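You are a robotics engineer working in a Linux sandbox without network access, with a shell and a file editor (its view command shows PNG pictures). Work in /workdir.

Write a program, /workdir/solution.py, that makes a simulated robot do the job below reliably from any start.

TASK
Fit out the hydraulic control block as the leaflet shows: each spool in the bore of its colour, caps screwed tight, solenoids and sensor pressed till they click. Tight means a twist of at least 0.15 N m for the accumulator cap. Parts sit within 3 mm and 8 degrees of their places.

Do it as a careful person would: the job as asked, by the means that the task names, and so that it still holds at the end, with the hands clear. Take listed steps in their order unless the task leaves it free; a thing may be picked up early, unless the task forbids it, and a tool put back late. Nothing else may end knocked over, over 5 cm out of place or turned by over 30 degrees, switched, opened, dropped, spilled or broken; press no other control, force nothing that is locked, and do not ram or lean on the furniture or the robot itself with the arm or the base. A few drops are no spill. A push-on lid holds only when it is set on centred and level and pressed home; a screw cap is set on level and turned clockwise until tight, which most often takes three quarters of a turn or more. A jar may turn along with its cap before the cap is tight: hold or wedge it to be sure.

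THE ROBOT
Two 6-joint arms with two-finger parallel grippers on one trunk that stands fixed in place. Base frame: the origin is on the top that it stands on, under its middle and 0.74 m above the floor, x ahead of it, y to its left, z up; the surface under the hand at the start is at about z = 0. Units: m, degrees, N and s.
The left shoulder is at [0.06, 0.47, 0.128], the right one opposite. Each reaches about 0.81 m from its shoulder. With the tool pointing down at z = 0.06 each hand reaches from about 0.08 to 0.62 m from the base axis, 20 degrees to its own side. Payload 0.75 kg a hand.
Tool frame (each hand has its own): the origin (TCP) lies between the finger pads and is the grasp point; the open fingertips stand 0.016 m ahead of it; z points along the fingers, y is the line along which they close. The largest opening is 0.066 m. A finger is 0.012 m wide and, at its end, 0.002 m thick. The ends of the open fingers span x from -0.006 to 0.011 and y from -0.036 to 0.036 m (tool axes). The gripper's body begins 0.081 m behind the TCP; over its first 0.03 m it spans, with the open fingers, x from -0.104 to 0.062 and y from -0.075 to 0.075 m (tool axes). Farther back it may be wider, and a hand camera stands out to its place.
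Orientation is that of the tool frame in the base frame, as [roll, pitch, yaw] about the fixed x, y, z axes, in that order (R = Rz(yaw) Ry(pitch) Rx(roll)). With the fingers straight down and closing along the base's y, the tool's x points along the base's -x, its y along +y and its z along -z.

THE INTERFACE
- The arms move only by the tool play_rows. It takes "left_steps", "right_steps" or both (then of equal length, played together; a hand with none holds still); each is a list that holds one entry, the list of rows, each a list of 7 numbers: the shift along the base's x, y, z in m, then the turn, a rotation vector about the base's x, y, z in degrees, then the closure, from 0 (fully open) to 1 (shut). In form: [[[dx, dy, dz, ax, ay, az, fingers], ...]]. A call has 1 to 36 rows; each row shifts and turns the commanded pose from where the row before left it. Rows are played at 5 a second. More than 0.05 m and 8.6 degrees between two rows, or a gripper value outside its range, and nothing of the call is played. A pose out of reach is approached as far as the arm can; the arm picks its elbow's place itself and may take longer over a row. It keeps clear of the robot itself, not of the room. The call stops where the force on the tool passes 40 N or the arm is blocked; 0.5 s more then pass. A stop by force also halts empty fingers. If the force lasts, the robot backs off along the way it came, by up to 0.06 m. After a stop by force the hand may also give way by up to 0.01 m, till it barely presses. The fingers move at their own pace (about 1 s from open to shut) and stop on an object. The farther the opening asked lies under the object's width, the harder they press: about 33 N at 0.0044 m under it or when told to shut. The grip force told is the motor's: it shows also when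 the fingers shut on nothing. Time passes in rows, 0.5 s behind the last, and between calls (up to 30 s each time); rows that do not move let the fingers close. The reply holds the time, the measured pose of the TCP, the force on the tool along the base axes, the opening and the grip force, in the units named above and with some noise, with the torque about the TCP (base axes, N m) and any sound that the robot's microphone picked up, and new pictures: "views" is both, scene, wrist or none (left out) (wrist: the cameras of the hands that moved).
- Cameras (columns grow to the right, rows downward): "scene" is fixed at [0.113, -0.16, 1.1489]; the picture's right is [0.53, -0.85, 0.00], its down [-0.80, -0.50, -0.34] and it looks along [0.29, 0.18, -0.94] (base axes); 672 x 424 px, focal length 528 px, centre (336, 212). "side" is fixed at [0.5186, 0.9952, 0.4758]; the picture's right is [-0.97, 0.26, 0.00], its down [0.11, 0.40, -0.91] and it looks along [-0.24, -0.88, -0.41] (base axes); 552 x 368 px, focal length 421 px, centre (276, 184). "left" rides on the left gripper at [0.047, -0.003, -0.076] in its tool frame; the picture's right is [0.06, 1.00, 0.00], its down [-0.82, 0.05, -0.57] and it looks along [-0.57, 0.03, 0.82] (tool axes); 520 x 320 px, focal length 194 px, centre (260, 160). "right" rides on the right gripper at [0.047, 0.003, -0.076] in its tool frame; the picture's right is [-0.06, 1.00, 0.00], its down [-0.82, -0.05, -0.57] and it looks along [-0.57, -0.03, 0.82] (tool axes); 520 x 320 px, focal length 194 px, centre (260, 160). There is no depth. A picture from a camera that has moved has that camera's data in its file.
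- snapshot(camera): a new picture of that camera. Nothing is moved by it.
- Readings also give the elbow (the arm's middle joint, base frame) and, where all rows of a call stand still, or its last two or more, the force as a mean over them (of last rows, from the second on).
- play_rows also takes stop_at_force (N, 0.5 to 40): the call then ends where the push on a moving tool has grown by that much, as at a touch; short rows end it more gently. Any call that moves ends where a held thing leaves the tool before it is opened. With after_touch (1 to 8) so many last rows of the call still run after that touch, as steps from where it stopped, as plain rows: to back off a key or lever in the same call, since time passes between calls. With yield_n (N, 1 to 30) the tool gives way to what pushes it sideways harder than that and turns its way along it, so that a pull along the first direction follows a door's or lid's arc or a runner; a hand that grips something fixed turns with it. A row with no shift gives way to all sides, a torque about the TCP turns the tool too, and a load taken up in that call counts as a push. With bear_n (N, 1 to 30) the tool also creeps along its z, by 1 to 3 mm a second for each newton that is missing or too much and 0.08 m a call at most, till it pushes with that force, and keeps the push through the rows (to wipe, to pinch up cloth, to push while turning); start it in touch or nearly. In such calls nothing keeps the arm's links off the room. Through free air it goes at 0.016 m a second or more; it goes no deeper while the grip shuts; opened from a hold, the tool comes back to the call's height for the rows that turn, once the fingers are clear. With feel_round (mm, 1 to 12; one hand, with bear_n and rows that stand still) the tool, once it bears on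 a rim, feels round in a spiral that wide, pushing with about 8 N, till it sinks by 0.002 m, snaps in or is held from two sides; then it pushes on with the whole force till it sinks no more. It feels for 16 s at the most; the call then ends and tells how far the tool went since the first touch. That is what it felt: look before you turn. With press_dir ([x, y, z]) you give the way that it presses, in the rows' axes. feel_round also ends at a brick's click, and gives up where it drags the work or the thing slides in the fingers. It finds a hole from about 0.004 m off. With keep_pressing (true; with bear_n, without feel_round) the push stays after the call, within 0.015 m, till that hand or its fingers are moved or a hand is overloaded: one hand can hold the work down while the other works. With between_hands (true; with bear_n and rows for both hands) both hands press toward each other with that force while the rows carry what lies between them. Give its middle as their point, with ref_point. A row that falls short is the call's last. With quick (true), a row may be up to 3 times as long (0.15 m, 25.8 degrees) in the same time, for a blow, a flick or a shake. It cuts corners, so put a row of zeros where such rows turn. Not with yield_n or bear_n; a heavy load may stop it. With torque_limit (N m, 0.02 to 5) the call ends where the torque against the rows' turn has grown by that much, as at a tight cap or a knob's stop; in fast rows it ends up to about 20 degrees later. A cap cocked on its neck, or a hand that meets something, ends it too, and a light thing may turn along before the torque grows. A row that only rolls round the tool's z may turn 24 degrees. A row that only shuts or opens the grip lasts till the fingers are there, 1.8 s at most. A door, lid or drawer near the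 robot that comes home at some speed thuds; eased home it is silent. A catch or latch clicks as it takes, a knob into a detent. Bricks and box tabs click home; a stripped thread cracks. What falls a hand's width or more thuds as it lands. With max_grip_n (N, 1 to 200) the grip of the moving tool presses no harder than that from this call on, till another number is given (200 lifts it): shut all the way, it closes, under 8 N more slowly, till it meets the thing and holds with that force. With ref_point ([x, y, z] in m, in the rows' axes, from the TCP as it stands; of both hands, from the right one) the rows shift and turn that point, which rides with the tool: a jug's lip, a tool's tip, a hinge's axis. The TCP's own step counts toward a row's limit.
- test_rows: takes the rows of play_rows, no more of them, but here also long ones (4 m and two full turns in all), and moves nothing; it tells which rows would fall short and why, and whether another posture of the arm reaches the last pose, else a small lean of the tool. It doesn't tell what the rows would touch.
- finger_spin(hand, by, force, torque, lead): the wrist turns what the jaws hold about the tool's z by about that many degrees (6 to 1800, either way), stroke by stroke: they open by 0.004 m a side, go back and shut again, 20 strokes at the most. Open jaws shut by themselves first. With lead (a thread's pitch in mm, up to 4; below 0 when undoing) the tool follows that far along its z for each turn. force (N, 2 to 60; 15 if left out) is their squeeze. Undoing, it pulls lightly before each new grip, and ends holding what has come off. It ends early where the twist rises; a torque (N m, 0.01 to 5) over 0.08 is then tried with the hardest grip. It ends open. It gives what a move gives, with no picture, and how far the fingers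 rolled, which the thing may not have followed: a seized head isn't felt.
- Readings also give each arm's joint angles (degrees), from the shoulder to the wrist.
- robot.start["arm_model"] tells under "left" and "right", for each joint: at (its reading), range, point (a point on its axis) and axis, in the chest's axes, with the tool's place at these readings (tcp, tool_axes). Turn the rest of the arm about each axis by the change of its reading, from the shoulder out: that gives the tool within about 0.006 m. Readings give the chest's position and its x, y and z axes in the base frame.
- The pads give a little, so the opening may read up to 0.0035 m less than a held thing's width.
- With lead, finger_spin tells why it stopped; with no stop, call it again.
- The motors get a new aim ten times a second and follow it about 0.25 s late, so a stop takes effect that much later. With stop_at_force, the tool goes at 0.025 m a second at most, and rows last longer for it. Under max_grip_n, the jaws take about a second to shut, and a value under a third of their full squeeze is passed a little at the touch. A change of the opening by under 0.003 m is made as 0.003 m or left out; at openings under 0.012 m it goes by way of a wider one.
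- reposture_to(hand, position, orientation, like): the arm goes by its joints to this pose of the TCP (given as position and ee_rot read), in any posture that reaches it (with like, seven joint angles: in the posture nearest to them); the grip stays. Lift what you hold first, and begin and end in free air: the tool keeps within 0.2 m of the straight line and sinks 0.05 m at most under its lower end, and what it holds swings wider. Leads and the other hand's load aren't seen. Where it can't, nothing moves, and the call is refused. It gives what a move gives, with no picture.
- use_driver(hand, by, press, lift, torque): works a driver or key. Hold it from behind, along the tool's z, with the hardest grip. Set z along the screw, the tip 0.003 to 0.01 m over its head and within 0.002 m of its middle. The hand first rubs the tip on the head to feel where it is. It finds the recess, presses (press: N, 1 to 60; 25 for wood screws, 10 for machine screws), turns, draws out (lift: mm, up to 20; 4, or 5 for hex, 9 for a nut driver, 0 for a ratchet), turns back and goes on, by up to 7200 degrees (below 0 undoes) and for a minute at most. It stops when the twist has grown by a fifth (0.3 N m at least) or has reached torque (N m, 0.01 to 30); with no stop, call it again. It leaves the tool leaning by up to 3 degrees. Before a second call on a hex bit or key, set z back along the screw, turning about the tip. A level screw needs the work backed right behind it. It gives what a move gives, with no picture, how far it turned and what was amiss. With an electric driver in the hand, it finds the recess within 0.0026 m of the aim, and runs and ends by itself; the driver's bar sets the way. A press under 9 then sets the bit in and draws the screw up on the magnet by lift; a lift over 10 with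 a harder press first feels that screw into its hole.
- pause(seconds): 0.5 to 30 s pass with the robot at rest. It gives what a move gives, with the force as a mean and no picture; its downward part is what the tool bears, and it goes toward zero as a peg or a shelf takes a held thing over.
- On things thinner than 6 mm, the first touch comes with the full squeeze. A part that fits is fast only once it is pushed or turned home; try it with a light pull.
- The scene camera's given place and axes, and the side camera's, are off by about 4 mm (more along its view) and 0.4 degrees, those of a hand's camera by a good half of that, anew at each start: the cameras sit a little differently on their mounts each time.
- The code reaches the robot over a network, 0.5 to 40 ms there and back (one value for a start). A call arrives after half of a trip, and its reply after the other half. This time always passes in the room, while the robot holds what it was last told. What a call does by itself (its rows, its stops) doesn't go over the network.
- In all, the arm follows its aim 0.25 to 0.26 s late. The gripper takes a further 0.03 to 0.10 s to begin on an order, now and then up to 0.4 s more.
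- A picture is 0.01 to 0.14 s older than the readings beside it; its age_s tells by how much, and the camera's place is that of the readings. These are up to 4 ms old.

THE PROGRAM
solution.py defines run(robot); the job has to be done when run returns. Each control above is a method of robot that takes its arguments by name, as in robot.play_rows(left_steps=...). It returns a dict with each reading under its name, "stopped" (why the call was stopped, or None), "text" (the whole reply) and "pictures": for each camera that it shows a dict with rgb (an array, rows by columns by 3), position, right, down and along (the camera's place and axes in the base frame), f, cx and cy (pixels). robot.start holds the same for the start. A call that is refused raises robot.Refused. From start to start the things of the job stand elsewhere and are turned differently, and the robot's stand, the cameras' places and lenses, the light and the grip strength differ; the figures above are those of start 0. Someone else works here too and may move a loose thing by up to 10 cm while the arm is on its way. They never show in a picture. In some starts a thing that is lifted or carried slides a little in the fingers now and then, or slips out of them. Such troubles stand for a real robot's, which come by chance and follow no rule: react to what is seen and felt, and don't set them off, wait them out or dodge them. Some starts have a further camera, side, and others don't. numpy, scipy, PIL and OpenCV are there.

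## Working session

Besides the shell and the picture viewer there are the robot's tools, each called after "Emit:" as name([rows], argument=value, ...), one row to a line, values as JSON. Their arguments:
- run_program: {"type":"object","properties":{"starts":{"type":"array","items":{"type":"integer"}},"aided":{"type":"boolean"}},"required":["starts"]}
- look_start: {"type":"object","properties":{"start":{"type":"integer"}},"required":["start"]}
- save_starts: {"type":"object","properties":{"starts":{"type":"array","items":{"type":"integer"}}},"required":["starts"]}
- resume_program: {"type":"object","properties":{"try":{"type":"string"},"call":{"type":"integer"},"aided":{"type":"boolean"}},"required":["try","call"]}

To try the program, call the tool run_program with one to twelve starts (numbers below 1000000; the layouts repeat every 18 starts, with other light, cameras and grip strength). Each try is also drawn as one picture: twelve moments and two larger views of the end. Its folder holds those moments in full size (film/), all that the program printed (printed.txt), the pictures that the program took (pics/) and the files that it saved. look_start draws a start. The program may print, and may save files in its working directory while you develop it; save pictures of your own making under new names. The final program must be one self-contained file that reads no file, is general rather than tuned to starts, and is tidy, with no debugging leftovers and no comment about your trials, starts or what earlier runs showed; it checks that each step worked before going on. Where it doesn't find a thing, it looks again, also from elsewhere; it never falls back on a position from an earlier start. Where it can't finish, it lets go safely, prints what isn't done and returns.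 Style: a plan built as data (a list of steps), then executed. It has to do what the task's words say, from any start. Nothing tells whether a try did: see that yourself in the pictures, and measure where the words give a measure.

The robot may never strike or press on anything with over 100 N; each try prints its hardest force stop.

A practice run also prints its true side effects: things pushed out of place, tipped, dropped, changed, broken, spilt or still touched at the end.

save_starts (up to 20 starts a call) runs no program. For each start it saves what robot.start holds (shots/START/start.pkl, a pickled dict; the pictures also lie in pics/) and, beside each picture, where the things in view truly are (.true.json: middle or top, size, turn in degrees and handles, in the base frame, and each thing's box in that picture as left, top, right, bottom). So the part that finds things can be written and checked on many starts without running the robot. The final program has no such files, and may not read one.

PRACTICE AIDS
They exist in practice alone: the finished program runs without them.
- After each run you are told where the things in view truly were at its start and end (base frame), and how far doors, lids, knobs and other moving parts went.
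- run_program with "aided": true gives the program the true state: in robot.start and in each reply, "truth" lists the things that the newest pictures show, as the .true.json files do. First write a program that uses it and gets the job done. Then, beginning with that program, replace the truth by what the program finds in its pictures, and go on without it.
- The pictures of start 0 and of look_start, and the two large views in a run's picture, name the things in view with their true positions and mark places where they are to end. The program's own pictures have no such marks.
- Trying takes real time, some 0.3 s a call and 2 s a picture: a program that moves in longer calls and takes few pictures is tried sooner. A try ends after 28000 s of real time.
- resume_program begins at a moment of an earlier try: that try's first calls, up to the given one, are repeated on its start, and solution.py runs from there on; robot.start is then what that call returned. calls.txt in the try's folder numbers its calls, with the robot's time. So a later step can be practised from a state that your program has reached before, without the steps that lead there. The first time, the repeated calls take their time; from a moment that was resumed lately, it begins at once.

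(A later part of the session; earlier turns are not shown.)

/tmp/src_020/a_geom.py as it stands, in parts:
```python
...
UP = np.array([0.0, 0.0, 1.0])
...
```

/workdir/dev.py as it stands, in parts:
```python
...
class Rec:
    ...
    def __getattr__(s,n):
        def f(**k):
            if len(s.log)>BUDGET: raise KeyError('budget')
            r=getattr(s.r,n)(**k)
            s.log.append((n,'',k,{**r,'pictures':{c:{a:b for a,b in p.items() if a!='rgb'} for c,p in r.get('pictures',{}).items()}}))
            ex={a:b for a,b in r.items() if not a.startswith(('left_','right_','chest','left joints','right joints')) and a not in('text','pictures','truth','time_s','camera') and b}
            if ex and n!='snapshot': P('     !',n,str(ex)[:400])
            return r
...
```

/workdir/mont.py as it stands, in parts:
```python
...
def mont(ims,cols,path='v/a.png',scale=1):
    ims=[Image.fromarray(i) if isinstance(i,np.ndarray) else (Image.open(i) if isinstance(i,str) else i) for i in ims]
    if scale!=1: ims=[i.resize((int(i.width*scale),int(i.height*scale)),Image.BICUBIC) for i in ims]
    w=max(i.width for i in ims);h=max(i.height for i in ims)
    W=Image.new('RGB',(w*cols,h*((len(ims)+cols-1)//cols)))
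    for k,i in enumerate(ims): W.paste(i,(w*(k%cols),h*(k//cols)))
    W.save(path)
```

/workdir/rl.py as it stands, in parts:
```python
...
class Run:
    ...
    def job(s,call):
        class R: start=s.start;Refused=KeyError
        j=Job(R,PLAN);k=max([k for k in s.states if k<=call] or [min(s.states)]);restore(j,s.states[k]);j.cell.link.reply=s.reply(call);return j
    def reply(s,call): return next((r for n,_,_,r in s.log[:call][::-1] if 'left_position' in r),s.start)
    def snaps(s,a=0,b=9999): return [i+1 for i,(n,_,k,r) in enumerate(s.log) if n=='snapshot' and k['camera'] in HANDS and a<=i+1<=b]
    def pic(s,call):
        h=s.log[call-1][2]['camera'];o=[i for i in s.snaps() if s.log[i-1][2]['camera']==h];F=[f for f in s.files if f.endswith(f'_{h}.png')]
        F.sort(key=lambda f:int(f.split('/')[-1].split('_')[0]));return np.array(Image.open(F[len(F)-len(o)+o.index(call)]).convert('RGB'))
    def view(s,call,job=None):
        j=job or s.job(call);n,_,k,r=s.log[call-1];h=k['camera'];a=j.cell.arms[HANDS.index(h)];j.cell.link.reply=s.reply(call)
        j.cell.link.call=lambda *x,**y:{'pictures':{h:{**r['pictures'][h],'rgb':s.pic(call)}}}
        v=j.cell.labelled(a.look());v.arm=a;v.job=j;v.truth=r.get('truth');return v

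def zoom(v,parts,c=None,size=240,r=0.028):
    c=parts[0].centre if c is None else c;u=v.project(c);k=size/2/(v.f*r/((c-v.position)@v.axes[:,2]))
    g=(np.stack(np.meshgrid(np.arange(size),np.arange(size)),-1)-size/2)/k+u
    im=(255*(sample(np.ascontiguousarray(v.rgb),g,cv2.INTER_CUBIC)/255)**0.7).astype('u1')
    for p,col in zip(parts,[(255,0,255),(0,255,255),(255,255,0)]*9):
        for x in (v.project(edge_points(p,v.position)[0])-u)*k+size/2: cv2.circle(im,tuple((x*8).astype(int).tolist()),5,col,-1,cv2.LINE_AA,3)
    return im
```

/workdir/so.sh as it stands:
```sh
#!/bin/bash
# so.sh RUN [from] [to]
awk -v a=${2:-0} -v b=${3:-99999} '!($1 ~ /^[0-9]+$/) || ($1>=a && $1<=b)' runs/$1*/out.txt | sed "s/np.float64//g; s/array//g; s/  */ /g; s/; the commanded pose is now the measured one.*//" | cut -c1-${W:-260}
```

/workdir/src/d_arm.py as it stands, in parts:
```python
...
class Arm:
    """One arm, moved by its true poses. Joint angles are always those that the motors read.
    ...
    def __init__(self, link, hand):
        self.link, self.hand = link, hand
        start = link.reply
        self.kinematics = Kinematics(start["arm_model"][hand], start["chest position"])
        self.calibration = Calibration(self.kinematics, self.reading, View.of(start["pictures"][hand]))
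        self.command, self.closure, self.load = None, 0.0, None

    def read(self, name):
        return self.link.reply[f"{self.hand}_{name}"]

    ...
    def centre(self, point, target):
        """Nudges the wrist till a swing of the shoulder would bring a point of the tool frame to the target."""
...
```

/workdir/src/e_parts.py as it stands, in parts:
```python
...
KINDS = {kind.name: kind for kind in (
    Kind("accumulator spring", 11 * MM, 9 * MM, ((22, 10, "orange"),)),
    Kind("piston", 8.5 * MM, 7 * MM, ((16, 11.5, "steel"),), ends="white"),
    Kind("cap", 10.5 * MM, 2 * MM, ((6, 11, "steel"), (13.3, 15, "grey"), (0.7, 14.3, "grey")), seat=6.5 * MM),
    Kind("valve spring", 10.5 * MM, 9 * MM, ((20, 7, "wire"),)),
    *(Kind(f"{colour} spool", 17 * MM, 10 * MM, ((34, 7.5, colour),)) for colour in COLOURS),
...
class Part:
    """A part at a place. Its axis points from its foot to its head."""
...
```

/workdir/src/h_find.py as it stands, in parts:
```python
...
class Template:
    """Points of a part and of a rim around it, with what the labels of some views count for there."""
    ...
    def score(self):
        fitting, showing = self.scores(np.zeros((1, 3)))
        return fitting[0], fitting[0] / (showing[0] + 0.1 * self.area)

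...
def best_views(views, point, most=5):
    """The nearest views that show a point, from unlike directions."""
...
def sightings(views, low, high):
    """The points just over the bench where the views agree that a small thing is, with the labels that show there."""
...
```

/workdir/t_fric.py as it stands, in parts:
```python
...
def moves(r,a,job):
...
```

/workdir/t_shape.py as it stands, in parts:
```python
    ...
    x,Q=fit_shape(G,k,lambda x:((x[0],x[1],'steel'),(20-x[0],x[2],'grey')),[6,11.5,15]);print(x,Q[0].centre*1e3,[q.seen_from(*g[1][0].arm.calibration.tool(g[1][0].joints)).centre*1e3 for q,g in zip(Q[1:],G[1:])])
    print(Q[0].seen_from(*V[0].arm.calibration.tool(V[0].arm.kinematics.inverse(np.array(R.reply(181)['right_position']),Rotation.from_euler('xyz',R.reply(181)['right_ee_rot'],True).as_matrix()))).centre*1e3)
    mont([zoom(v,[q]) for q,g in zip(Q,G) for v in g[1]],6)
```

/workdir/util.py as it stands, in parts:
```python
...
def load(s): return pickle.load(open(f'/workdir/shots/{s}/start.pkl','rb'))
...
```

```bash
cd /workdir
sed -i 's#^awk -v a=.*out.txt#awk -v a=${2:-0} -v b=${3:-99999} '"'"'($1 ~ /^[0-9]+$/) \&\& $1>=a \&\& $1<=b'"'"' runs/$1*/out.txt#' so.sh; cat so.sh | tail -1 | cut -c1-120
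for s in 1 3 7 4; do echo "-- $s"; W=130 ./so.sh 022_start$s | grep -A22 -m$([ $s -ge 4 ] && echo 2 || echo 1) "== ('screw" | grep -E 'screw|stroke|rolled|twist|truth|!' | head -$([ $s -ge 4 ] && echo 32 || echo 14); done
```

```text
awk -v a=${2:-0} -v b=${3:-99999} '($1 ~ /^[0-9]+$/) && $1>=a && $1<=b' runs/$1*/out.txt | sed "s/np.float64//g; s/array
-- 1
 327 == ('screw tight', 'cap', 'left accumulator') t719 real1188
 330 stroke [ 1.02 -1.23 1.29] 0.0306
 336 rolled to 150 [ 5.32 -1.65 6.36] 0.0306
 341 stroke [ 5.9 -3.36 10.51] 0.0152
 344 == ('screw tight', 'cap', 'left accumulator') t771 real1239
 349 stroke [2.85 0.94 3.13] 0.0234
 352 == ('screw tight', 'cap', 'left accumulator') t782 real1252
 357 stroke [2.24 0.23 4.33] 0.0221
 360 == ('screw tight', 'cap', 'left accumulator') t794 real1266
 365 stroke [ 3.45 1.05 -1.12] 0.0189
 367 == ('screw tight', 'cap', 'left accumulator') t804 real1278
 372 stroke [ 2.25 1.08 -0.79] 0.0189
-- 3
 333 == ('screw tight', 'cap', 'left accumulator') t653 real1082
 336 stroke [ 1.56 -2.51 -2.15] 0.0288
 342 rolled to 150 [ 4.19 -5.74 3.25] 0.0286
 347 stroke [ 4.1 -5.34 3.45] 0.0287
 353 rolled to 150 [ 5.1 -6.93 4.05] 0.0287
 358 stroke [ 1.88 -3.27 2.85] 0.0292
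 364 rolled to 150 [ 4.09 -1.81 7.63] 0.0286
 369 stroke [ 3.47 -4.91 -3.05] 0.0271
 375 rolled to 150 [ 6.9 -8.33 2.15] 0.0188
 380 stroke [-0.6 -5.58 4.28] 0.0207
 382 == ('screw tight', 'cap', 'left accumulator') t814 real1296
 387 stroke [-0.14 -1.01 -0.15] 0.0187
 389 == ('screw tight', 'cap', 'left accumulator') t824 real1306
 394 stroke [-0.04 -1.63 -1.55] 0.0186
-- 7
 448 == ('screw tight', 'cap', 'left accumulator') t1023 real1636
 451 stroke [ 1.09 -1.44 -0.26] 0.0287
 457 rolled to 150 [ 1.88 -1.12 -0.87] 0.0287
 462 stroke [ 0.9 -2.32 0.55] 0.0289
 463 twist 0.08 lag 0.3
 468 rolled to 150 [ 2.67 -1.42 -0.57] 0.0289
 473 stroke [ 1.2 -0.99 -1.81] 0.0289
 479 rolled to 150 [ 1.2 -0.88 -2.9 ] 0.0289
 484 stroke [ 0.93 -2.97 -0.78] 0.0287
 490 rolled to 149 [ 2.96 -2.19 -2.44] 0.0287
 495 stroke [ 1.02 -3.63 0.37] 0.0287
 496 twist 0.18 lag 0.5
 497 twist 0.26 lag 0.9
 498 twist 0.27 lag 0.9
 502 truth [('accumulator spring', [6.8, -0.0, -35.0], 0), ('accumulator piston', [5.8, -0.0, -16.0], 0)] height ((-0.002), np.flo
 527 == ('screw tight', 'cap', 'right accumulator') t1240 real1972
 530 stroke [ 1.61 -3.7 -0.9 ] 0.03
 536 rolled to 151 [ 4.55 -6.65 4.07] 0.03
 541 stroke [ 1.74 -4.78 6. ] 0.0287
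 547 rolled to 150 [ 3.45 -9.91 12.37] 0.0287
 552 stroke [ -1.73 -13.33 10.1 ] 0.0
 554 == ('screw tight', 'cap', 'right accumulator') t1323 real2075
 559 stroke [ 1.05 -0.14 -0.49] 0.0289
 565 rolled to 150 [ 1.06 -0.72 1.2 ] 0.0289
 570 stroke [ 0.96 -1.24 0.54] 0.0302
 576 rolled to 151 [ 3.35 -1.95 3.04] 0.03
 581 stroke [ 1.32 -0.54 -0.85] 0.0287
 587 rolled to 150 [ 1.31 -0.77 -1.12] 0.0287
 592 stroke [ 1.02 -3.19 1.88] 0.0289
 598 rolled to 150 [ 1.45 -0.82 0.91] 0.0287
 603 stroke [ 0.41 -5.45 -0.7 ] 0.0281
 609 rolled to 150 [ 4.96 -3.91 -1.59] 0.0281
-- 4
 391 == ('screw tight', 'cap', 'left accumulator') t845 real1354
 397 stroke [1.23 0.75 0.43] 0.029
 403 rolled to 150 [2.96 1.67 8.75] 0.029
 408 stroke [2.76 1.11 5.66] 0.0288
 414 rolled to 150 [ 2.37 5.11 15.33] 0.0288
 419 stroke [3.55 1.71 5.06] 0.0285
 425 rolled to 150 [ 4.93 5.23 10.27] 0.0285
 430 stroke [3.42 2.83 1.44] 0.0285
 436 rolled to 150 [6.23 5.16 7.46] 0.0285
 441 stroke [3.42 3.81 3.46] 0.03
 447 rolled to 150 [6.03 5.76 7.48] 0.03
 452 stroke [ 3.49 2.38 -4.17] 0.0288
 457 ! play_rows {'stopped': 'stopped in row 16 (right hand): the force on the tool passed its limit at 40 N (the readings are fro
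 457 rolled to -65 [ 4.31 -2.69 -1.94] 0.0288
 458 ! play_rows {'stops so far': '1, the hardest at 40 N'}
 459 ! reposture_to {'stops so far': '1, the hardest at 40 N'}
 460 ! play_rows {'stops so far': '1, the hardest at 40 N'}
 461 ! play_rows {'stops so far': '1, the hardest at 40 N'}
 462 ! play_rows {'stops so far': '1, the hardest at 40 N'}
 462 stroke [0.74 0.15 1.45] 0.0288
 463 ! play_rows {'stops so far': '1, the hardest at 40 N'}
 464 ! play_rows {'stops so far': '1, the hardest at 40 N'}
 464 twist 0.08 lag 0.4
 496 == ('screw tight', 'cap', 'left accumulator') t1177 real1759
 497 ! play_rows {'stops so far': '1, the hardest at 40 N'}
 498 ! reposture_to {'stops so far': '1, the hardest at 40 N'}
 499 ! play_rows {'stops so far': '1, the hardest at 40 N'}
 500 ! play_rows {'stops so far': '1, the hardest at 40 N'}
 501 ! play_rows {'stops so far': '1, the hardest at 40 N'}
 501 stroke [ 0.73 0.38 -0.13] 0.029
 502 ! play_rows {'stops so far': '1, the hardest at 40 N'}
 503 ! play_rows {'stops so far': '1, the hardest at 40 N'}
```

```bash
cd /workdir && sed -i "s/'time_s','camera') and b}/'time_s','camera','stops so far') and b}/" dev.py; for s in 0 2 4 5 6 7; do echo "-- $s"; W=130 ./so.sh 022_start$s | grep -E 'twist|torque grew' | awk '{printf "%s ", $1 ":" ($2=="twist"? $3 "/" $5 : "STOP")}'; echo; done; python3 - <<'E'
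import pickle,glob
for s in range(8):
    st,log=pickle.load(open(f'/workdir/runs/022_start{s}/log.pkl','rb'))
    print(s,max(r.get('left_grasp_force',0) for *_,r in log),max(r.get('right_grasp_force',0) for *_,r in log),{r.get('heard') for *_,r in log},[ (i+1,[k+str(r[k]) for k in r if 'out of reach' in k]) for i,(*_,r) in enumerate(log) if any('out of reach' in k for k in r)][:2])
E
for s in 2 7; do echo "-- $s"; W=150 ./so.sh 022_start$s 960 1060| grep -vE 'stops so|plan|found' | head -32; done
```

```text
-- 0
1255:0.09/0.3 1257:0.09/0.2 1293:STOP 1299:0.33/1.7 
-- 2
406:0.13/0.6 407:0.10/0.7 421:STOP 431:STOP 437:0.27/1.1 565:STOP 572:0.18/0.8 573:0.25/1.0 574:0.28/1.2 
-- 4
464:0.08/0.4 477:0.10/0.2 506:STOP 512:0.31/0.9 711:STOP 717:0.23/1.0 718:0.18/0.6 719:0.22/1.2 720:0.28/1.4 
-- 5
324:0.08/0.2 335:0.09/0.6 337:0.11/0.7 349:STOP 355:0.24/1.2 356:0.29/1.4 389:0.08/0.2 424:STOP 430:0.23/1.1 431:0.25/1.0 432:0.28/1.3 
-- 6
444:STOP 450:0.28/1.6 689:STOP 696:0.10/0.4 697:0.18/0.7 698:0.20/0.9 699:0.29/1.0 
-- 7
463:0.08/0.3 496:0.18/0.5 497:0.26/0.9 498:0.27/0.9 630:STOP 636:0.20/0.7 637:0.13/0.5 638:0.22/1.1 639:0.25/1.1 652:0.28/1.3 
0 33.9 33.4 {None} []
1 23.8 23.4 {None} []
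2 27.9 27.8 {None, 'snap'} [(274, ['left hand out of reach, approached as far as the arm canrow 4 (row 4: joint 5 at its end (1 is at the shoulder); short by 0.008 m and 0.0 degrees)']), (718, ['left hand out of reach, approached as far as the arm canrow 1 (row 1: the arm is stretched; short by 0.004 m and 1.0 degrees)'])]
3 32.9 0.3 {None} []
4 28.9 28.9 {None} [(1188, ['left hand out of reach, approached as far as the arm canrow 9 (row 9: the arm is stretched; short by 0.008 m and 1.0 degrees)']), (1189, ['left hand out of reach, approached as far as the arm canrow 2 (row 2: the arm is stretched; short by 0.008 m and 0.0 degrees)'])]
5 29.9 29.7 {None} [(632, ["left hand out of reach, approached as far as the arm canrow 21 (row 21: the arm would meet the robot's body; short by 0.007 m and 1.0 degrees)"]), (636, ["left hand out of reach, approached as far as the arm canrow 1 (row 1: the arm would meet the robot's body; short by 0.009 m and 0.0 degrees)"])]
6 28.1 27.5 {None} []
7 34.1 0.3 {None} []
-- 2
 967 == ('put in', 'solenoid', 'red') t2250 real3298
 976 grip: polish [-0. -0.05 -0.3 ] miss [-0.03 -0.59 -2.02] gap 0.027
 979 held [ 0.72 -0. 10.98] -43.4 -> [-0.08 0. 12.82] -42.8 fit 44 true [ 1.23 0.75 11.6 ] tilt 0 (mine 1)
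 983 down 7.0 [-0.41 0.77 -6.34]
 986 truth [('red spool', [0.3, 2.2, -26.0], 0), ('valve spring', [0.3, 2.2, -53.0], 0), ('shift solenoid', [0.3, 2.2, 20.0], 0)]
 987 height ((-0.0035), np.float32(52.314526))
 987 == ('press home', 'solenoid', 'red') t2293 real3346
 996 ! play_rows {'heard': 'snap'}
 996 press 10 left -0.0 [ 1.22 1.31 -0.08] [2.4, -3.0, 16.1]
 997 == ('put in', 'solenoid', 'green') t2319 real3377
1008 grip: polish [0.31 0.7 0.51] miss [ 0.6 0.83 -2.08] gap 0.027
1011 held [ 0.74 0. 10.03] -50.6 -> [ 0.18 -0.16 10.64] -50.9 fit 38 true [-4.27 44.69 48.6 ] tilt 0 (mine 0)
1016 down 7.0 [ 0.59 0.22 -3.39]
1017 down 7.0 [-0.35 -0.05 -7.11]
1020 truth [('green spool', [0.4, 2.2, -26.0], 0), ('valve spring', [1.4, 2.2, -53.0], 0)]
1021 height ((-0.0035), np.float32(55.076157))
1021 == ('press home', 'solenoid', 'green') t2376 real3461
1028 press 10 right -0.0 [ -0.99 -2.07 -12.86] [-9.0, -11.2, -5.5]
1029 press 15 right -0.0 [ -1.08 -3.46 -24.52] [-7.8, -10.1, -4.1]
1030 press 20 right -0.0 [ -2.32 -3.51 -33.44] [-4.8, -5.5, -2.8]
1031 press 26 right -0.0 [ -3.85 -6.34 -35.52] [-8.9, -11.6, -0.2]
1032 press 33 right -0.0 [ -3.8 -5.7 -38.14] [-2.6, -5.0, 9.0]
1033 TROUBLE the solenoid didn't click
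1035 == ('press home', 'solenoid', 'green') t2421 real3552
1043 press 10 right -0.0 [ -0.93 -2.25 -17.81] [-6.1, -7.8, -4.1]
1044 press 15 right -0.0 [ -0.51 -3.51 -25.22] [-2.0, -4.4, -1.1]
1045 press 20 right -0.0 [ -2.15 -4.48 -38.77] [0.0, 0.1, -1.7]
1046 press 26 right -0.0 [ -2.56 -6.2 -43.26] [-7.1, -10.8, -3.5]
1047 press 33 right -0.0 [ -2.82 -5.56 -45.42] [1.4, 3.0, 7.9]
1048 TROUBLE the solenoid didn't click
1050 == ('press home', 'solenoid', 'green') t2466 real3610
1058 press 10 right -0.0 [ 0.41 -2.77 -15.94] [-5.9, -9.6, -4.3]
-- 7
 960 down 5.0 [-0.35 -0.66 -4.21]
 961 down 10.0 [-0.47 -0.41 -7.62]
 962 down 10.0 [ -0.68 -0.49 -12.96]
 967 truth [('valve spring', [3.0, -0.3, -53.0], 0), ('gold spool', [2.0, -0.3, -26.0], 0)]
 967 == ('put in', 'solenoid', 'red') t2244 real3493
 977 grip: polish [ 0.05 -0.97 -0.41] miss [ 0.36 1.04 -0.52] gap 0.027
 980 held [ 0.39 -0. 13.35] 108.8 -> [ 1.63 0. 13.53] 107.3 fit 33 true [ 247.21 -233.79 -39.14] tilt 90 (mine 88)
 993 grip: polish [ 0.25 -0.24 -0.99] miss [ 1.69 -0.6 -0.12] gap 0.027
 996 held [ 2.92 0. 12.23] -59.9 -> [ 1.6 -0.12 12.71] -59.6 fit 45 true [-186.49 -277.04 -91.04] tilt 90 (mine 0)
1000 down 7.0 [-1.13 -0.39 -4.28]
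1001 down 7.0 [-1.91 -0.39 -8.12]
1004 truth [('valve spring', [2.8, -0.3, -53.0], 0), ('red spool', [3.8, -1.3, -26.0], 0)]
1005 height ((0.0), np.float32(43.374367))
1005 == ('press home', 'solenoid', 'red') t2337 real3635
1007 ! play_rows {'stopped': 'stopped in row 5 (left hand): the held thing left the tool
1007 TROUBLE the left arm was stopped: stopped in row 5 (left hand): the held thing left the tool
1009 == ('press home', 'solenoid', 'red') t2343 real3645
1016 press 10 left -0.0 [-2.66 2.7 -7.7 ] [0.6, 1.3, -2.8]
1017 press 15 left -0.0 [ -2.46 4. -11.73] [-0.6, 0.6, -1.1]
1018 press 20 left -0.0 [ -4.14 5.57 -15.6 ] [-2.1, 2.0, -1.6]
1019 press 26 left -0.0 [ -5.2 6.53 -18.88] [0.2, -0.6, 2.8]
1020 press 33 left -0.0 [ -3.36 8.89 -23.31] [1.5, 2.7, 0.8]
1021 TROUBLE the solenoid didn't click
1022 == ('press home', 'solenoid', 'red') t2379 real3690
1027 press 10 left -0.0 [-1.92 2.96 -7.14] [-1.7, 1.2, -0.7]
1028 press 15 left -0.0 [ -2.57 4.44 -11.64] [-1.2, 1.9, -1.1]
1029 press 20 left -0.0 [ -4.34 4.83 -15.6 ] [-2.4, 2.2, -3.3]
1030 press 26 left -0.0 [ -5.68 7.71 -20.14] [0.6, -0.5, 0.0]
1031 press 33 left -0.0 [ -5.92 8.71 -24.26] [0.8, 0.1, -0.5]
1032 TROUBLE the solenoid didn't click
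1033 == ('press home', 'solenoid', 'red') t2411 real3725
1041 press 10 left -0.0 [-1.78 2.92 -8.52] [-0.9, 1.8, -1.0]
```

```bash
cd /workdir && cat > /tmp/a.py <<'E'
exec(open('/workdir/rl.py').read())
r=Run('022_start2');r7=Run('022_start7')
print(r.snaps(1005,1040),r7.snaps(990,1020))
F=sorted(glob.glob(r.dir+'/film/*'));print(F[-4:])
mont([r.pic(1011),r.pic(1020),r7.pic(1004),Image.open(r.dir+'/film.png').crop((0,600,640,1000)).resize((520,325)),Image.open(r7.dir+'/film.png').crop((0,600,640,1000)).resize((520,325))],3,scale=0.85)
E
python3 /tmp/a.py
```

```text
[1006, 1011, 1020, 1021] [991, 996, 1004, 1005]
['/workdir/runs/022_start2/film/08_1376s.png', '/workdir/runs/022_start2/film/09_1786s.png', '/workdir/runs/022_start2/film/10_2199s.png', '/workdir/runs/022_start2/film/11_2597s.png']
```

View /workdir/v/a.png

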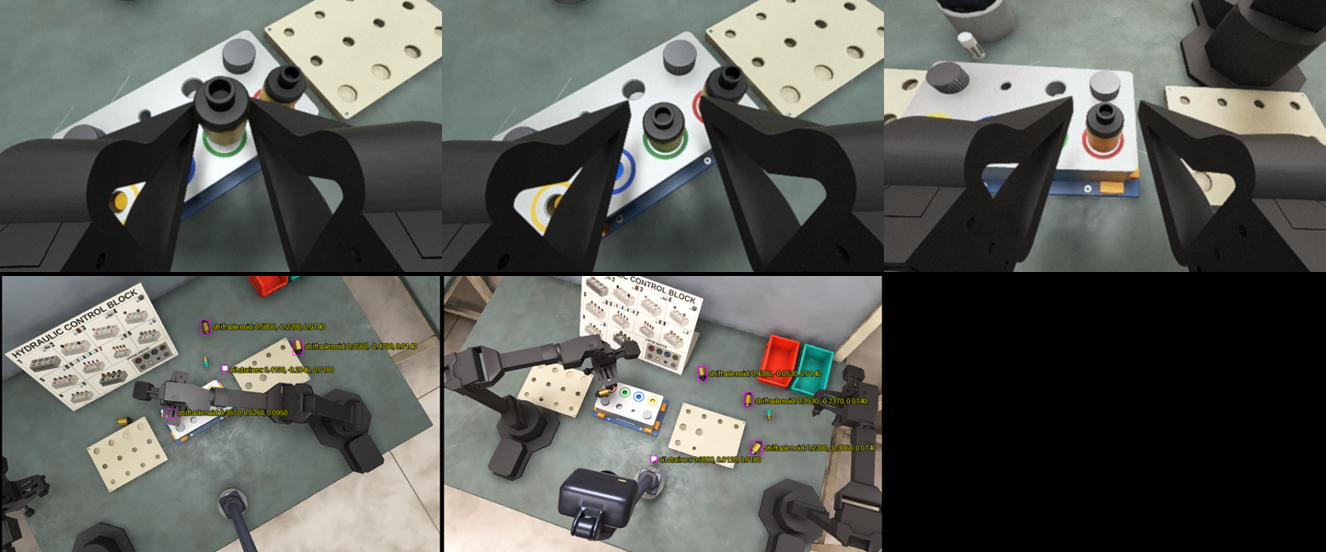

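```bash
cd /workdir && cat > /tmp/a.py <<'E'
exec(open('/workdir/rl.py').read())
r=Run('022_start2')
print([(c,r.log[c-1][3].get('right_finger_gap'),r.log[c-1][3].get('right_position')) for c in range(1022,1026)])
r=Run('022_start5');j=r.job(632);a=j.cell.arms[0]
for c in (630,631,632,635,636): print(c,r.log[c-1][0],r.reply(c)['left_position'],r.reply(c)['left_ee_rot'],r.reply(c)['left_joint angles'],r.reply(c)['right_position'])
r=Run('022_start2');print(r.reply(274)['left_joint angles'],r.start['arm_model']['left']['range'])
E
python3 /tmp/a.py; W=170 ./so.sh 022_start2 905 966 | grep -v 'stops so'; echo; W=250 ./so.sh 022_start6 300 450 | head -12;  W=170 ./so.sh 022_start6 566 640 | head; echo;  W=200 ./so.sh 022_start0 240 470 | grep -vE 'down' | head -22
```

```text
[(1022, 0.0123, [0.3671, -0.0267, 0.1294]), (1023, 0.0123, [0.3581, -0.0237, 0.1634]), (1024, 0.0123, [0.3587, -0.0232, 0.1477]), (1025, 0.0123, [0.3598, -0.0218, 0.149])]
630 snapshot [0.3189, -0.0149, 0.1273] [-179.9, -30.0, -152.3] [51.6, 46.7, 0.0, 41.3, 29.7, 97.0, 81.6] [0.3301, -0.4509, 0.2024]
631 play_rows [0.3188, -0.0149, 0.1272] [-179.9, -30.0, -152.3] [51.6, 46.7, 0.0, 41.4, 29.7, 96.9, 81.6] [0.3301, -0.4509, 0.2024]
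632 play_rows [0.1154, 0.3547, 0.0948] [-178.2, -21.4, 119.6] [61.1, -22.7, 0.0, 142.1, 2.1, 82.1, 0.3] [0.3301, -0.4509, 0.2024]
635 reposture_to [0.1152, 0.3556, 0.1224] [-178.1, -21.6, 119.2] [61.1, -25.6, 0.0, 138.4, 1.9, 88.8, 0.1] [0.3299, -0.4511, 0.2026]
636 play_rows [0.1131, 0.3577, 0.1004] [-178.2, -21.3, 118.6] [61.6, -24.2, 0.0, 142.0, 1.9, 83.6, -0.1] [0.33, -0.4511, 0.2027]
[60.2, 55.0, 0.0, 16.6, 1.8, 122.5, 11.2] [[-175.0, 175.0], [-104.0, 70.0], [0.0, 0.0], [2.0, 178.0], [-175.0, 175.0], [-105.0, 126.0], [-175.0, 175.0]]
 908 down 5.0 [-0.32 -0.19 -3.47]
 909 down 10.0 [-0.25 -0.14 -6.9 ]
 910 down 10.0 [ -0.19 0.09 -10.56]
 915 truth [('valve spring', [1.6, 2.2, -53.0], 0), ('gold spool', [0.6, 2.2, -26.0], 0)]
 915 == ('put in', 'solenoid', 'red') t2125 real3169
 915 plan ('right', ([ 451., -396., 14.]), -38.0, (3.5), None)
 920 found solenoid [ 451. -397. 14.] z-0.00 s0.72
 920 plan ('right', ([ 451., -397., 14.]), -38.0, (3.5), None)
 925 grip: polish [ 0.21 0.42 -0.49] miss [-0.45 1.49 1.63] gap 0.027
 926 ! play_rows {'stopped': 'stopped in row 9 (right hand): the held thing left the tool
 926 TROUBLE the right arm was stopped: stopped in row 9 (right hand): the held thing left the tool
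 928 lost at [ 450.91 -396.85 43.93]
 940 found solenoid [ 468. -394. 14.] z-0.01 s0.55; solenoid [ 358. -472. 15.] z-0.12 s0.47
 941 == ('put in', 'solenoid', 'red') t2188 real3235
 941 plan ('right', ([ 468., -394., 14.]), -38.0, (3.5), None)
 945 found solenoid [ 468. -398. 14.] z-0.01 s0.55
 945 plan ('right', ([ 468., -398., 14.]), -45.0, (4.7), None)
 951 grip: polish [ 0.07 2.37 -0.48] miss [ 0.72 -0.99 -1.71] gap 0.0269
 952 ! play_rows {'stopped': 'stopped in row 10 (right hand): the held thing left the tool
 952 TROUBLE the right arm was stopped: stopped in row 10 (right hand): the held thing left the tool
 954 lost at [ 470.14 -398.18 44.93]
 966 found solenoid [ 464. -399. 14.] z-0.00 s0.59; solenoid [ 355. -471. 15.] z-0.01 s0.48

 300 held [ 6.97 0.16 21.49] -11.1 -> [ 6.57 -0.12 21.54] -12.0 fit 46 true [ 3.03 0.24 17.19] tilt 24 (mine 1)
 302 down 7.0 [ 0.15 -0.61 -3.94]
 303 down 7.0 [-0.2 -1.27 -7.05]
 305 STUCK 0.0216
 308 held [ 6.57 -0.12 21.54] -12.0 -> [ 7.9 -0.55 26.21] -13.8 fit 57 true [ 3.82 0.57 16.42] tilt 34 (mine 2)
 310 held [ 7.9 -0.55 26.21] -13.8 -> [ 8.99 -0.71 25.12] -13.2 fit 54 true [ 3.88 0.66 16.37] tilt 33 (mine 0)
 315 down 7.0 [ 1.75 2.09 -6.04]
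 320 truth [('accumulator spring', [-0.3, 3.6, -35.0], 0), ('accumulator piston', [1.7, 2.6, 4.0], 50)]
 320 == ('put in', 'cap', 'left accumulator') t670 real1089
 320 plan None
 380 found cap [ 242. -154. 10.] z1.00 s0.68; gold spool [551. 235. 18.] z1.00 s0.85; green spool [394. 501. 18.] z1.00 s0.89; solenoid [ 397. -419. 15.] z0.02 s0.57; strainer [ 557. -317. 19.] z1.00 s0.68; sensor [ 475. -201. 10.] z0.01 s0.74; red s
 380 plan ('left', ([ 242., -154., 10.]), -20.0, (1.2), None)
 566 found green spool [394. 501. 18.] z1.00 s0.89; solenoid [ 396. -420. 15.] z-0.03 s0.57; gold spool [551. 235. 18.] z1.00 s0.83; red spool [336. 436. 18.] z1.00 s0.89
 566 plan None
 566 TROUBLE no cap was found that a hand can take
 566 == ('put in', 'cap', 'right accumulator') t1200 real1839
 566 plan None
 624 found gold spool [551. 235. 17.] z1.00 s0.86; green spool [394. 501. 18.] z1.00 s0.90; solenoid [ 397. -420. 15.] z0.03 s0.58; strainer [ 557. -316. 19.] z1.00 s0.68
 624 plan ('right', ([ 156., -319., 10.]), -20.0, (0.2), None)
 628 found cap [ 156. -318. 10.] z1.00 s0.83
 628 plan ('right', ([ 156., -318., 10.]), -20.0, (0.2), None)
 633 grip: polish [-0.04 0.07 -0.26] miss [-0.17 -0.86 -1.49] gap 0.0289

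 249 STUCK 0.0217
 252 held [ 1.69 -0.62 15.18] -11.5 -> [ 1.98 -0.46 15.55] -10.9 fit 40 true [-2.03 0.57 19.16] tilt 15 (mine 1)
 262 STUCK 0.0217
 265 held [ 1.98 -0.46 15.55] -10.9 -> [ 1.79 -0.62 16.12] -10.9 fit 41 true [-1.69 0.26 18.45] tilt 14 (mine 0)
 276 held [ 1.79 -0.62 16.12] -10.9 -> [ 1.98 -0.5 16.21] -9.1 fit 41 true [-1.47 1.05 18.52] tilt 19 (mine 2)
 287 held [ 1.98 -0.5 16.21] -9.1 -> [ 1.98 -0.5 16.21] -9.1 fit 42 true [-1.09 0.11 18.33] tilt 18 (mine 0)
 294 held [ 1.98 -0.5 16.21] -9.1 -> [ 1.98 -0.5 16.21] -9.1 fit 42 true [-1.61 0.99 17.96] tilt 17 (mine 0)
 304 held [ 1.98 -0.5 16.21] -9.1 -> [ 1.98 -0.5 16.21] -9.1 fit 42 true [-0.8 0.56 18. ] tilt 17 (mine 0)
 309 TROUBLE the piston didn't go into its bore
 313 held [ 1.98 -0.5 16.21] -9.1 -> [ 1.81 -0.38 16.57] -8.5 fit 40 true [ 1.64 1.14 17.74] tilt 22 (mine 1)
 317 == ('put in', 'piston', 'right accumulator') t648 real1114
 317 plan ('right', ([240., -40., 8.]), -0.0, (1.0), None)
 323 found strainer [248. -41. 9.] z-0.01 s0.28
 333 found solenoid [185. 66. 14.] z-0.00 s0.59; gold spool [252. 24. 17.] z1.00 s0.83; solenoid [149. -64. 14.] z0.00 s0.62; piston [241. -40. 8.] z1.00 s0.74; valve spring [ 379. -156. 8.] z0.03 s0.
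 333 plan ('right', ([241., -40., 8.]), -0.0, (1.0), None)
 337 found strainer [247. -33. 10.] z-0.00 s0.27
 348 found solenoid [186. 67. 14.] z-0.01 s0.58; solenoid [150. -64. 14.] z0.00 s0.63; gold spool [252. 23. 17.] z1.00 s0.84; piston [241. -40. 8.] z1.00 s0.74
 348 plan ('right', ([241., -40., 8.]), -0.0, (1.0), None)
 352 found strainer [248. -40. 9.] z-0.01 s0.29
 363 found solenoid [186. 67. 14.] z-0.00 s0.58; gold spool [252. 24. 17.] z1.00 s0.84; piston [241. -39. 8.] z1.00 s0.74; solenoid [149. -65. 14.] z0.00 s0.61; valve spring [ 375. -164. 7.] z0.01 s0.
 363 plan ('right', ([241., -39., 8.]), -0.0, (1.0), None)
 367 found 
```

```bash
cd /workdir
for s in 0 1 2 3 4 5 6 7; do ./so.sh 022_start$s | awk -v s=$s '/== /{on=($0~/piston/)&&!seen[$5 $6]++; n=0; if(on)printf "\n%s ", s} on&&/held/{n++; if(n==1){sub(/.*->/,"");sub(/fit [0-9]+/,"");sub(/tilt.*/,"");printf "%s",$0}; if(n==2){sub(/.*tilt/,"tilt");printf " %s",$0;on=0}} on&&/down/{$1="";$2="";printf "%s",$0} on&&/STUCK/{printf " STUCK"} on&&/truth/{printf " OK"}'; done | sed 's/  */ /g; s/\[ /[/g' | cut -c1-220
```

```text
0 [1.98 -0.27 15.05] -12.5 true [2.27 1.59 13.52] 4.5 [-0.41 0.31 -3.23] STUCK tilt 18 (mine 1)
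0 [2.26 -0.12 14.79] -12.1 true [0.14 0.56 13.23] 4.2 [-0.41 -0.31 -0.07] 4.2 [0.23 -0.49 -2.99] STUCK tilt 17 (mine 1)
1 [4.43 -0.77 17.27] -11.6 true [9.17 -5.85 15.82] 6.3 [2.82 -2.32 -1.08] 6.3 [3.23 -2.7 -0.97] 6.3 [3.99 -3.31 -0.86] tilt 1 (mine 1)
1 [6.03 -0.16 19.32] 7.1 true [5.34 -6.93 17.72] tilt 0 (mine 3)
2 [3.37 0. 17.53] -1.2 true [4.63 0.38 16.31] 7.0 [2.55 -4.07 -0.74] 7.0 [4.09 -6.32 -1.14] 7.0 [5.96 -8.83 -1.53] tilt 1 (mine 1)
2 [2.46 0.34 15.62] -19.0 true [1.71 -0.52 13.37] 4.4 [0.17 0.04 -3.36] OK
3 [3.78 0. 15.35] -11.8 true [3.59 -4. 14.68] 4.5 [1.89 -3.56 -0.56] 4.5 [1.96 -3.84 -0.75] 4.5 [2.33 -4.45 -0.42] tilt 2 (mine 0)
3 [3.55 0. 14.74] -1.9 true [3.42 -4.45 14.43] 5.0 [0.93 -0.47 -6.39] OK
4 [4.68 0.62 17.12] -12.7 true [1.74 -4.28 15.67] 5.9 [0.54 -0.48 -2.51] 5.9 [0.75 -0.58 -2.85] 5.9 [1.66 -1.68 -1.86] tilt 7 (mine 6)
4 [3.38 0.93 17.46] -0.9 true [0.67 -2.97 14.98] tilt 2 (mine 0)
5 [3.5 0. 14.88] -1.9 true [7.32 -1.47 14.38] 5.2 [0.23 -1.64 -1.38] 5.2 [0.7 -1.58 -1.79] 5.2 [0.92 -1.36 -2.01] tilt 1 (mine 0)
5 [-0.84 0. 15.23] -12.0 true [2.59 -2.98 15.48] 5.3 [-0.83 -1.44 -2.24] 5.3 [-0.47 -1.84 -6.27] OK
6 [2.53 0.16 15.15] -12.1 true [4.42 2.42 14.35] 4.5 [-0.07 0.53 -1.92] 4.5 [0.68 0.68 -3.32] STUCK tilt 17 (mine 0)
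6 [5.41 0.27 16.75] 38.4 true [8.33 0.7 14.1 ] tilt 1 (mine 1)
7 [3.17 0.12 15.72] -13.4 true [4.46 4.05 11.57] 4.8 [-0.79 0.27 -3.75] STUCK tilt 46 (mine 0)
7 [2.34 0.16 16.06] 26.4 true [0.22 1.59 14.67] tilt 1 (mine 1)
```

```bash
cd /workdir && cat >> rl.py <<'E'
def lab(v): return replace(v,rgb=PAL[v.labels].astype('u1'))
def pairs(V,parts,c=None,size=130,r=0.035): return [np.vstack([zoom(v,[],parts[0].centre if c is None else c,size,r),zoom(lab(v),parts,c,size,r)]) for v in V]
E
cat > /tmp/a.py <<'E'
exec(open('/workdir/rl.py').read())
r=Run('022_start6');job=r.job(124);V=[r.view(c,job) for c in r.snaps(0,124)];ims=[]
for xy in ((.242,-.154),(.156,-.318)):
    p=Part(KINDS['cap'],np.array([*xy,.01]),UP);vs=best_views(V,p.centre);print(Template(p,vs).score(),[(s[0],(s[1]/s[1].sum()*100).round()) for s in sightings(V,p.centre[:2]-.02,p.centre[:2]+.02)])
    ims+=(pairs(vs,[p])+[np.zeros((260,130,3),'u1')]*5)[:5]
r=Run('022_start0');job=r.job(320);p=Part(KINDS['piston'],np.array([.241,-.04,.008]),UP)
V=[r.view(c,job) for c in r.snaps(318,372)];print([round(Template(p,[v]).score()[1],2) for v in V]);ims+=pairs(V[:10],[p])
mont(ims,10)
E
python3 /tmp/a.py
```

```text
(np.float64(283.081228630965), np.float64(0.3313218654171636)) [(array([ 0.24, -0.15,  0.01]), array([ 0.,  0.,  0., 26., 36., 35.,  3.,  0.,  0.,  0.,  0.,  0.,  0.], dtype=float32))]
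(np.float64(158.9076359633466), np.float64(0.1910923959503539)) [(array([ 0.16, -0.32,  0.01]), array([ 1.,  0.,  0., 66.,  5., 27.,  1.,  0.,  0.,  0.,  0.,  0.,  0.], dtype=float32))]
[np.float64(0.7), np.float64(0.71), np.float64(0.72), np.float64(0.7), np.float64(0.72), np.float64(0.77), np.float64(0.73), np.float64(0.66), np.float64(0.65), np.float64(0.72), np.float64(0.75), np.float64(0.69), np.float64(0.73), np.float64(0.76), np.float64(0.71), np.float64(0.7), np.float64(0.7), np.float64(0.72), np.float64(0.71), np.float64(0.71), np.float64(0.79), np.float64(0.73), np.float64(0.66), np.float64(0.71), np.float64(0.73)]
```

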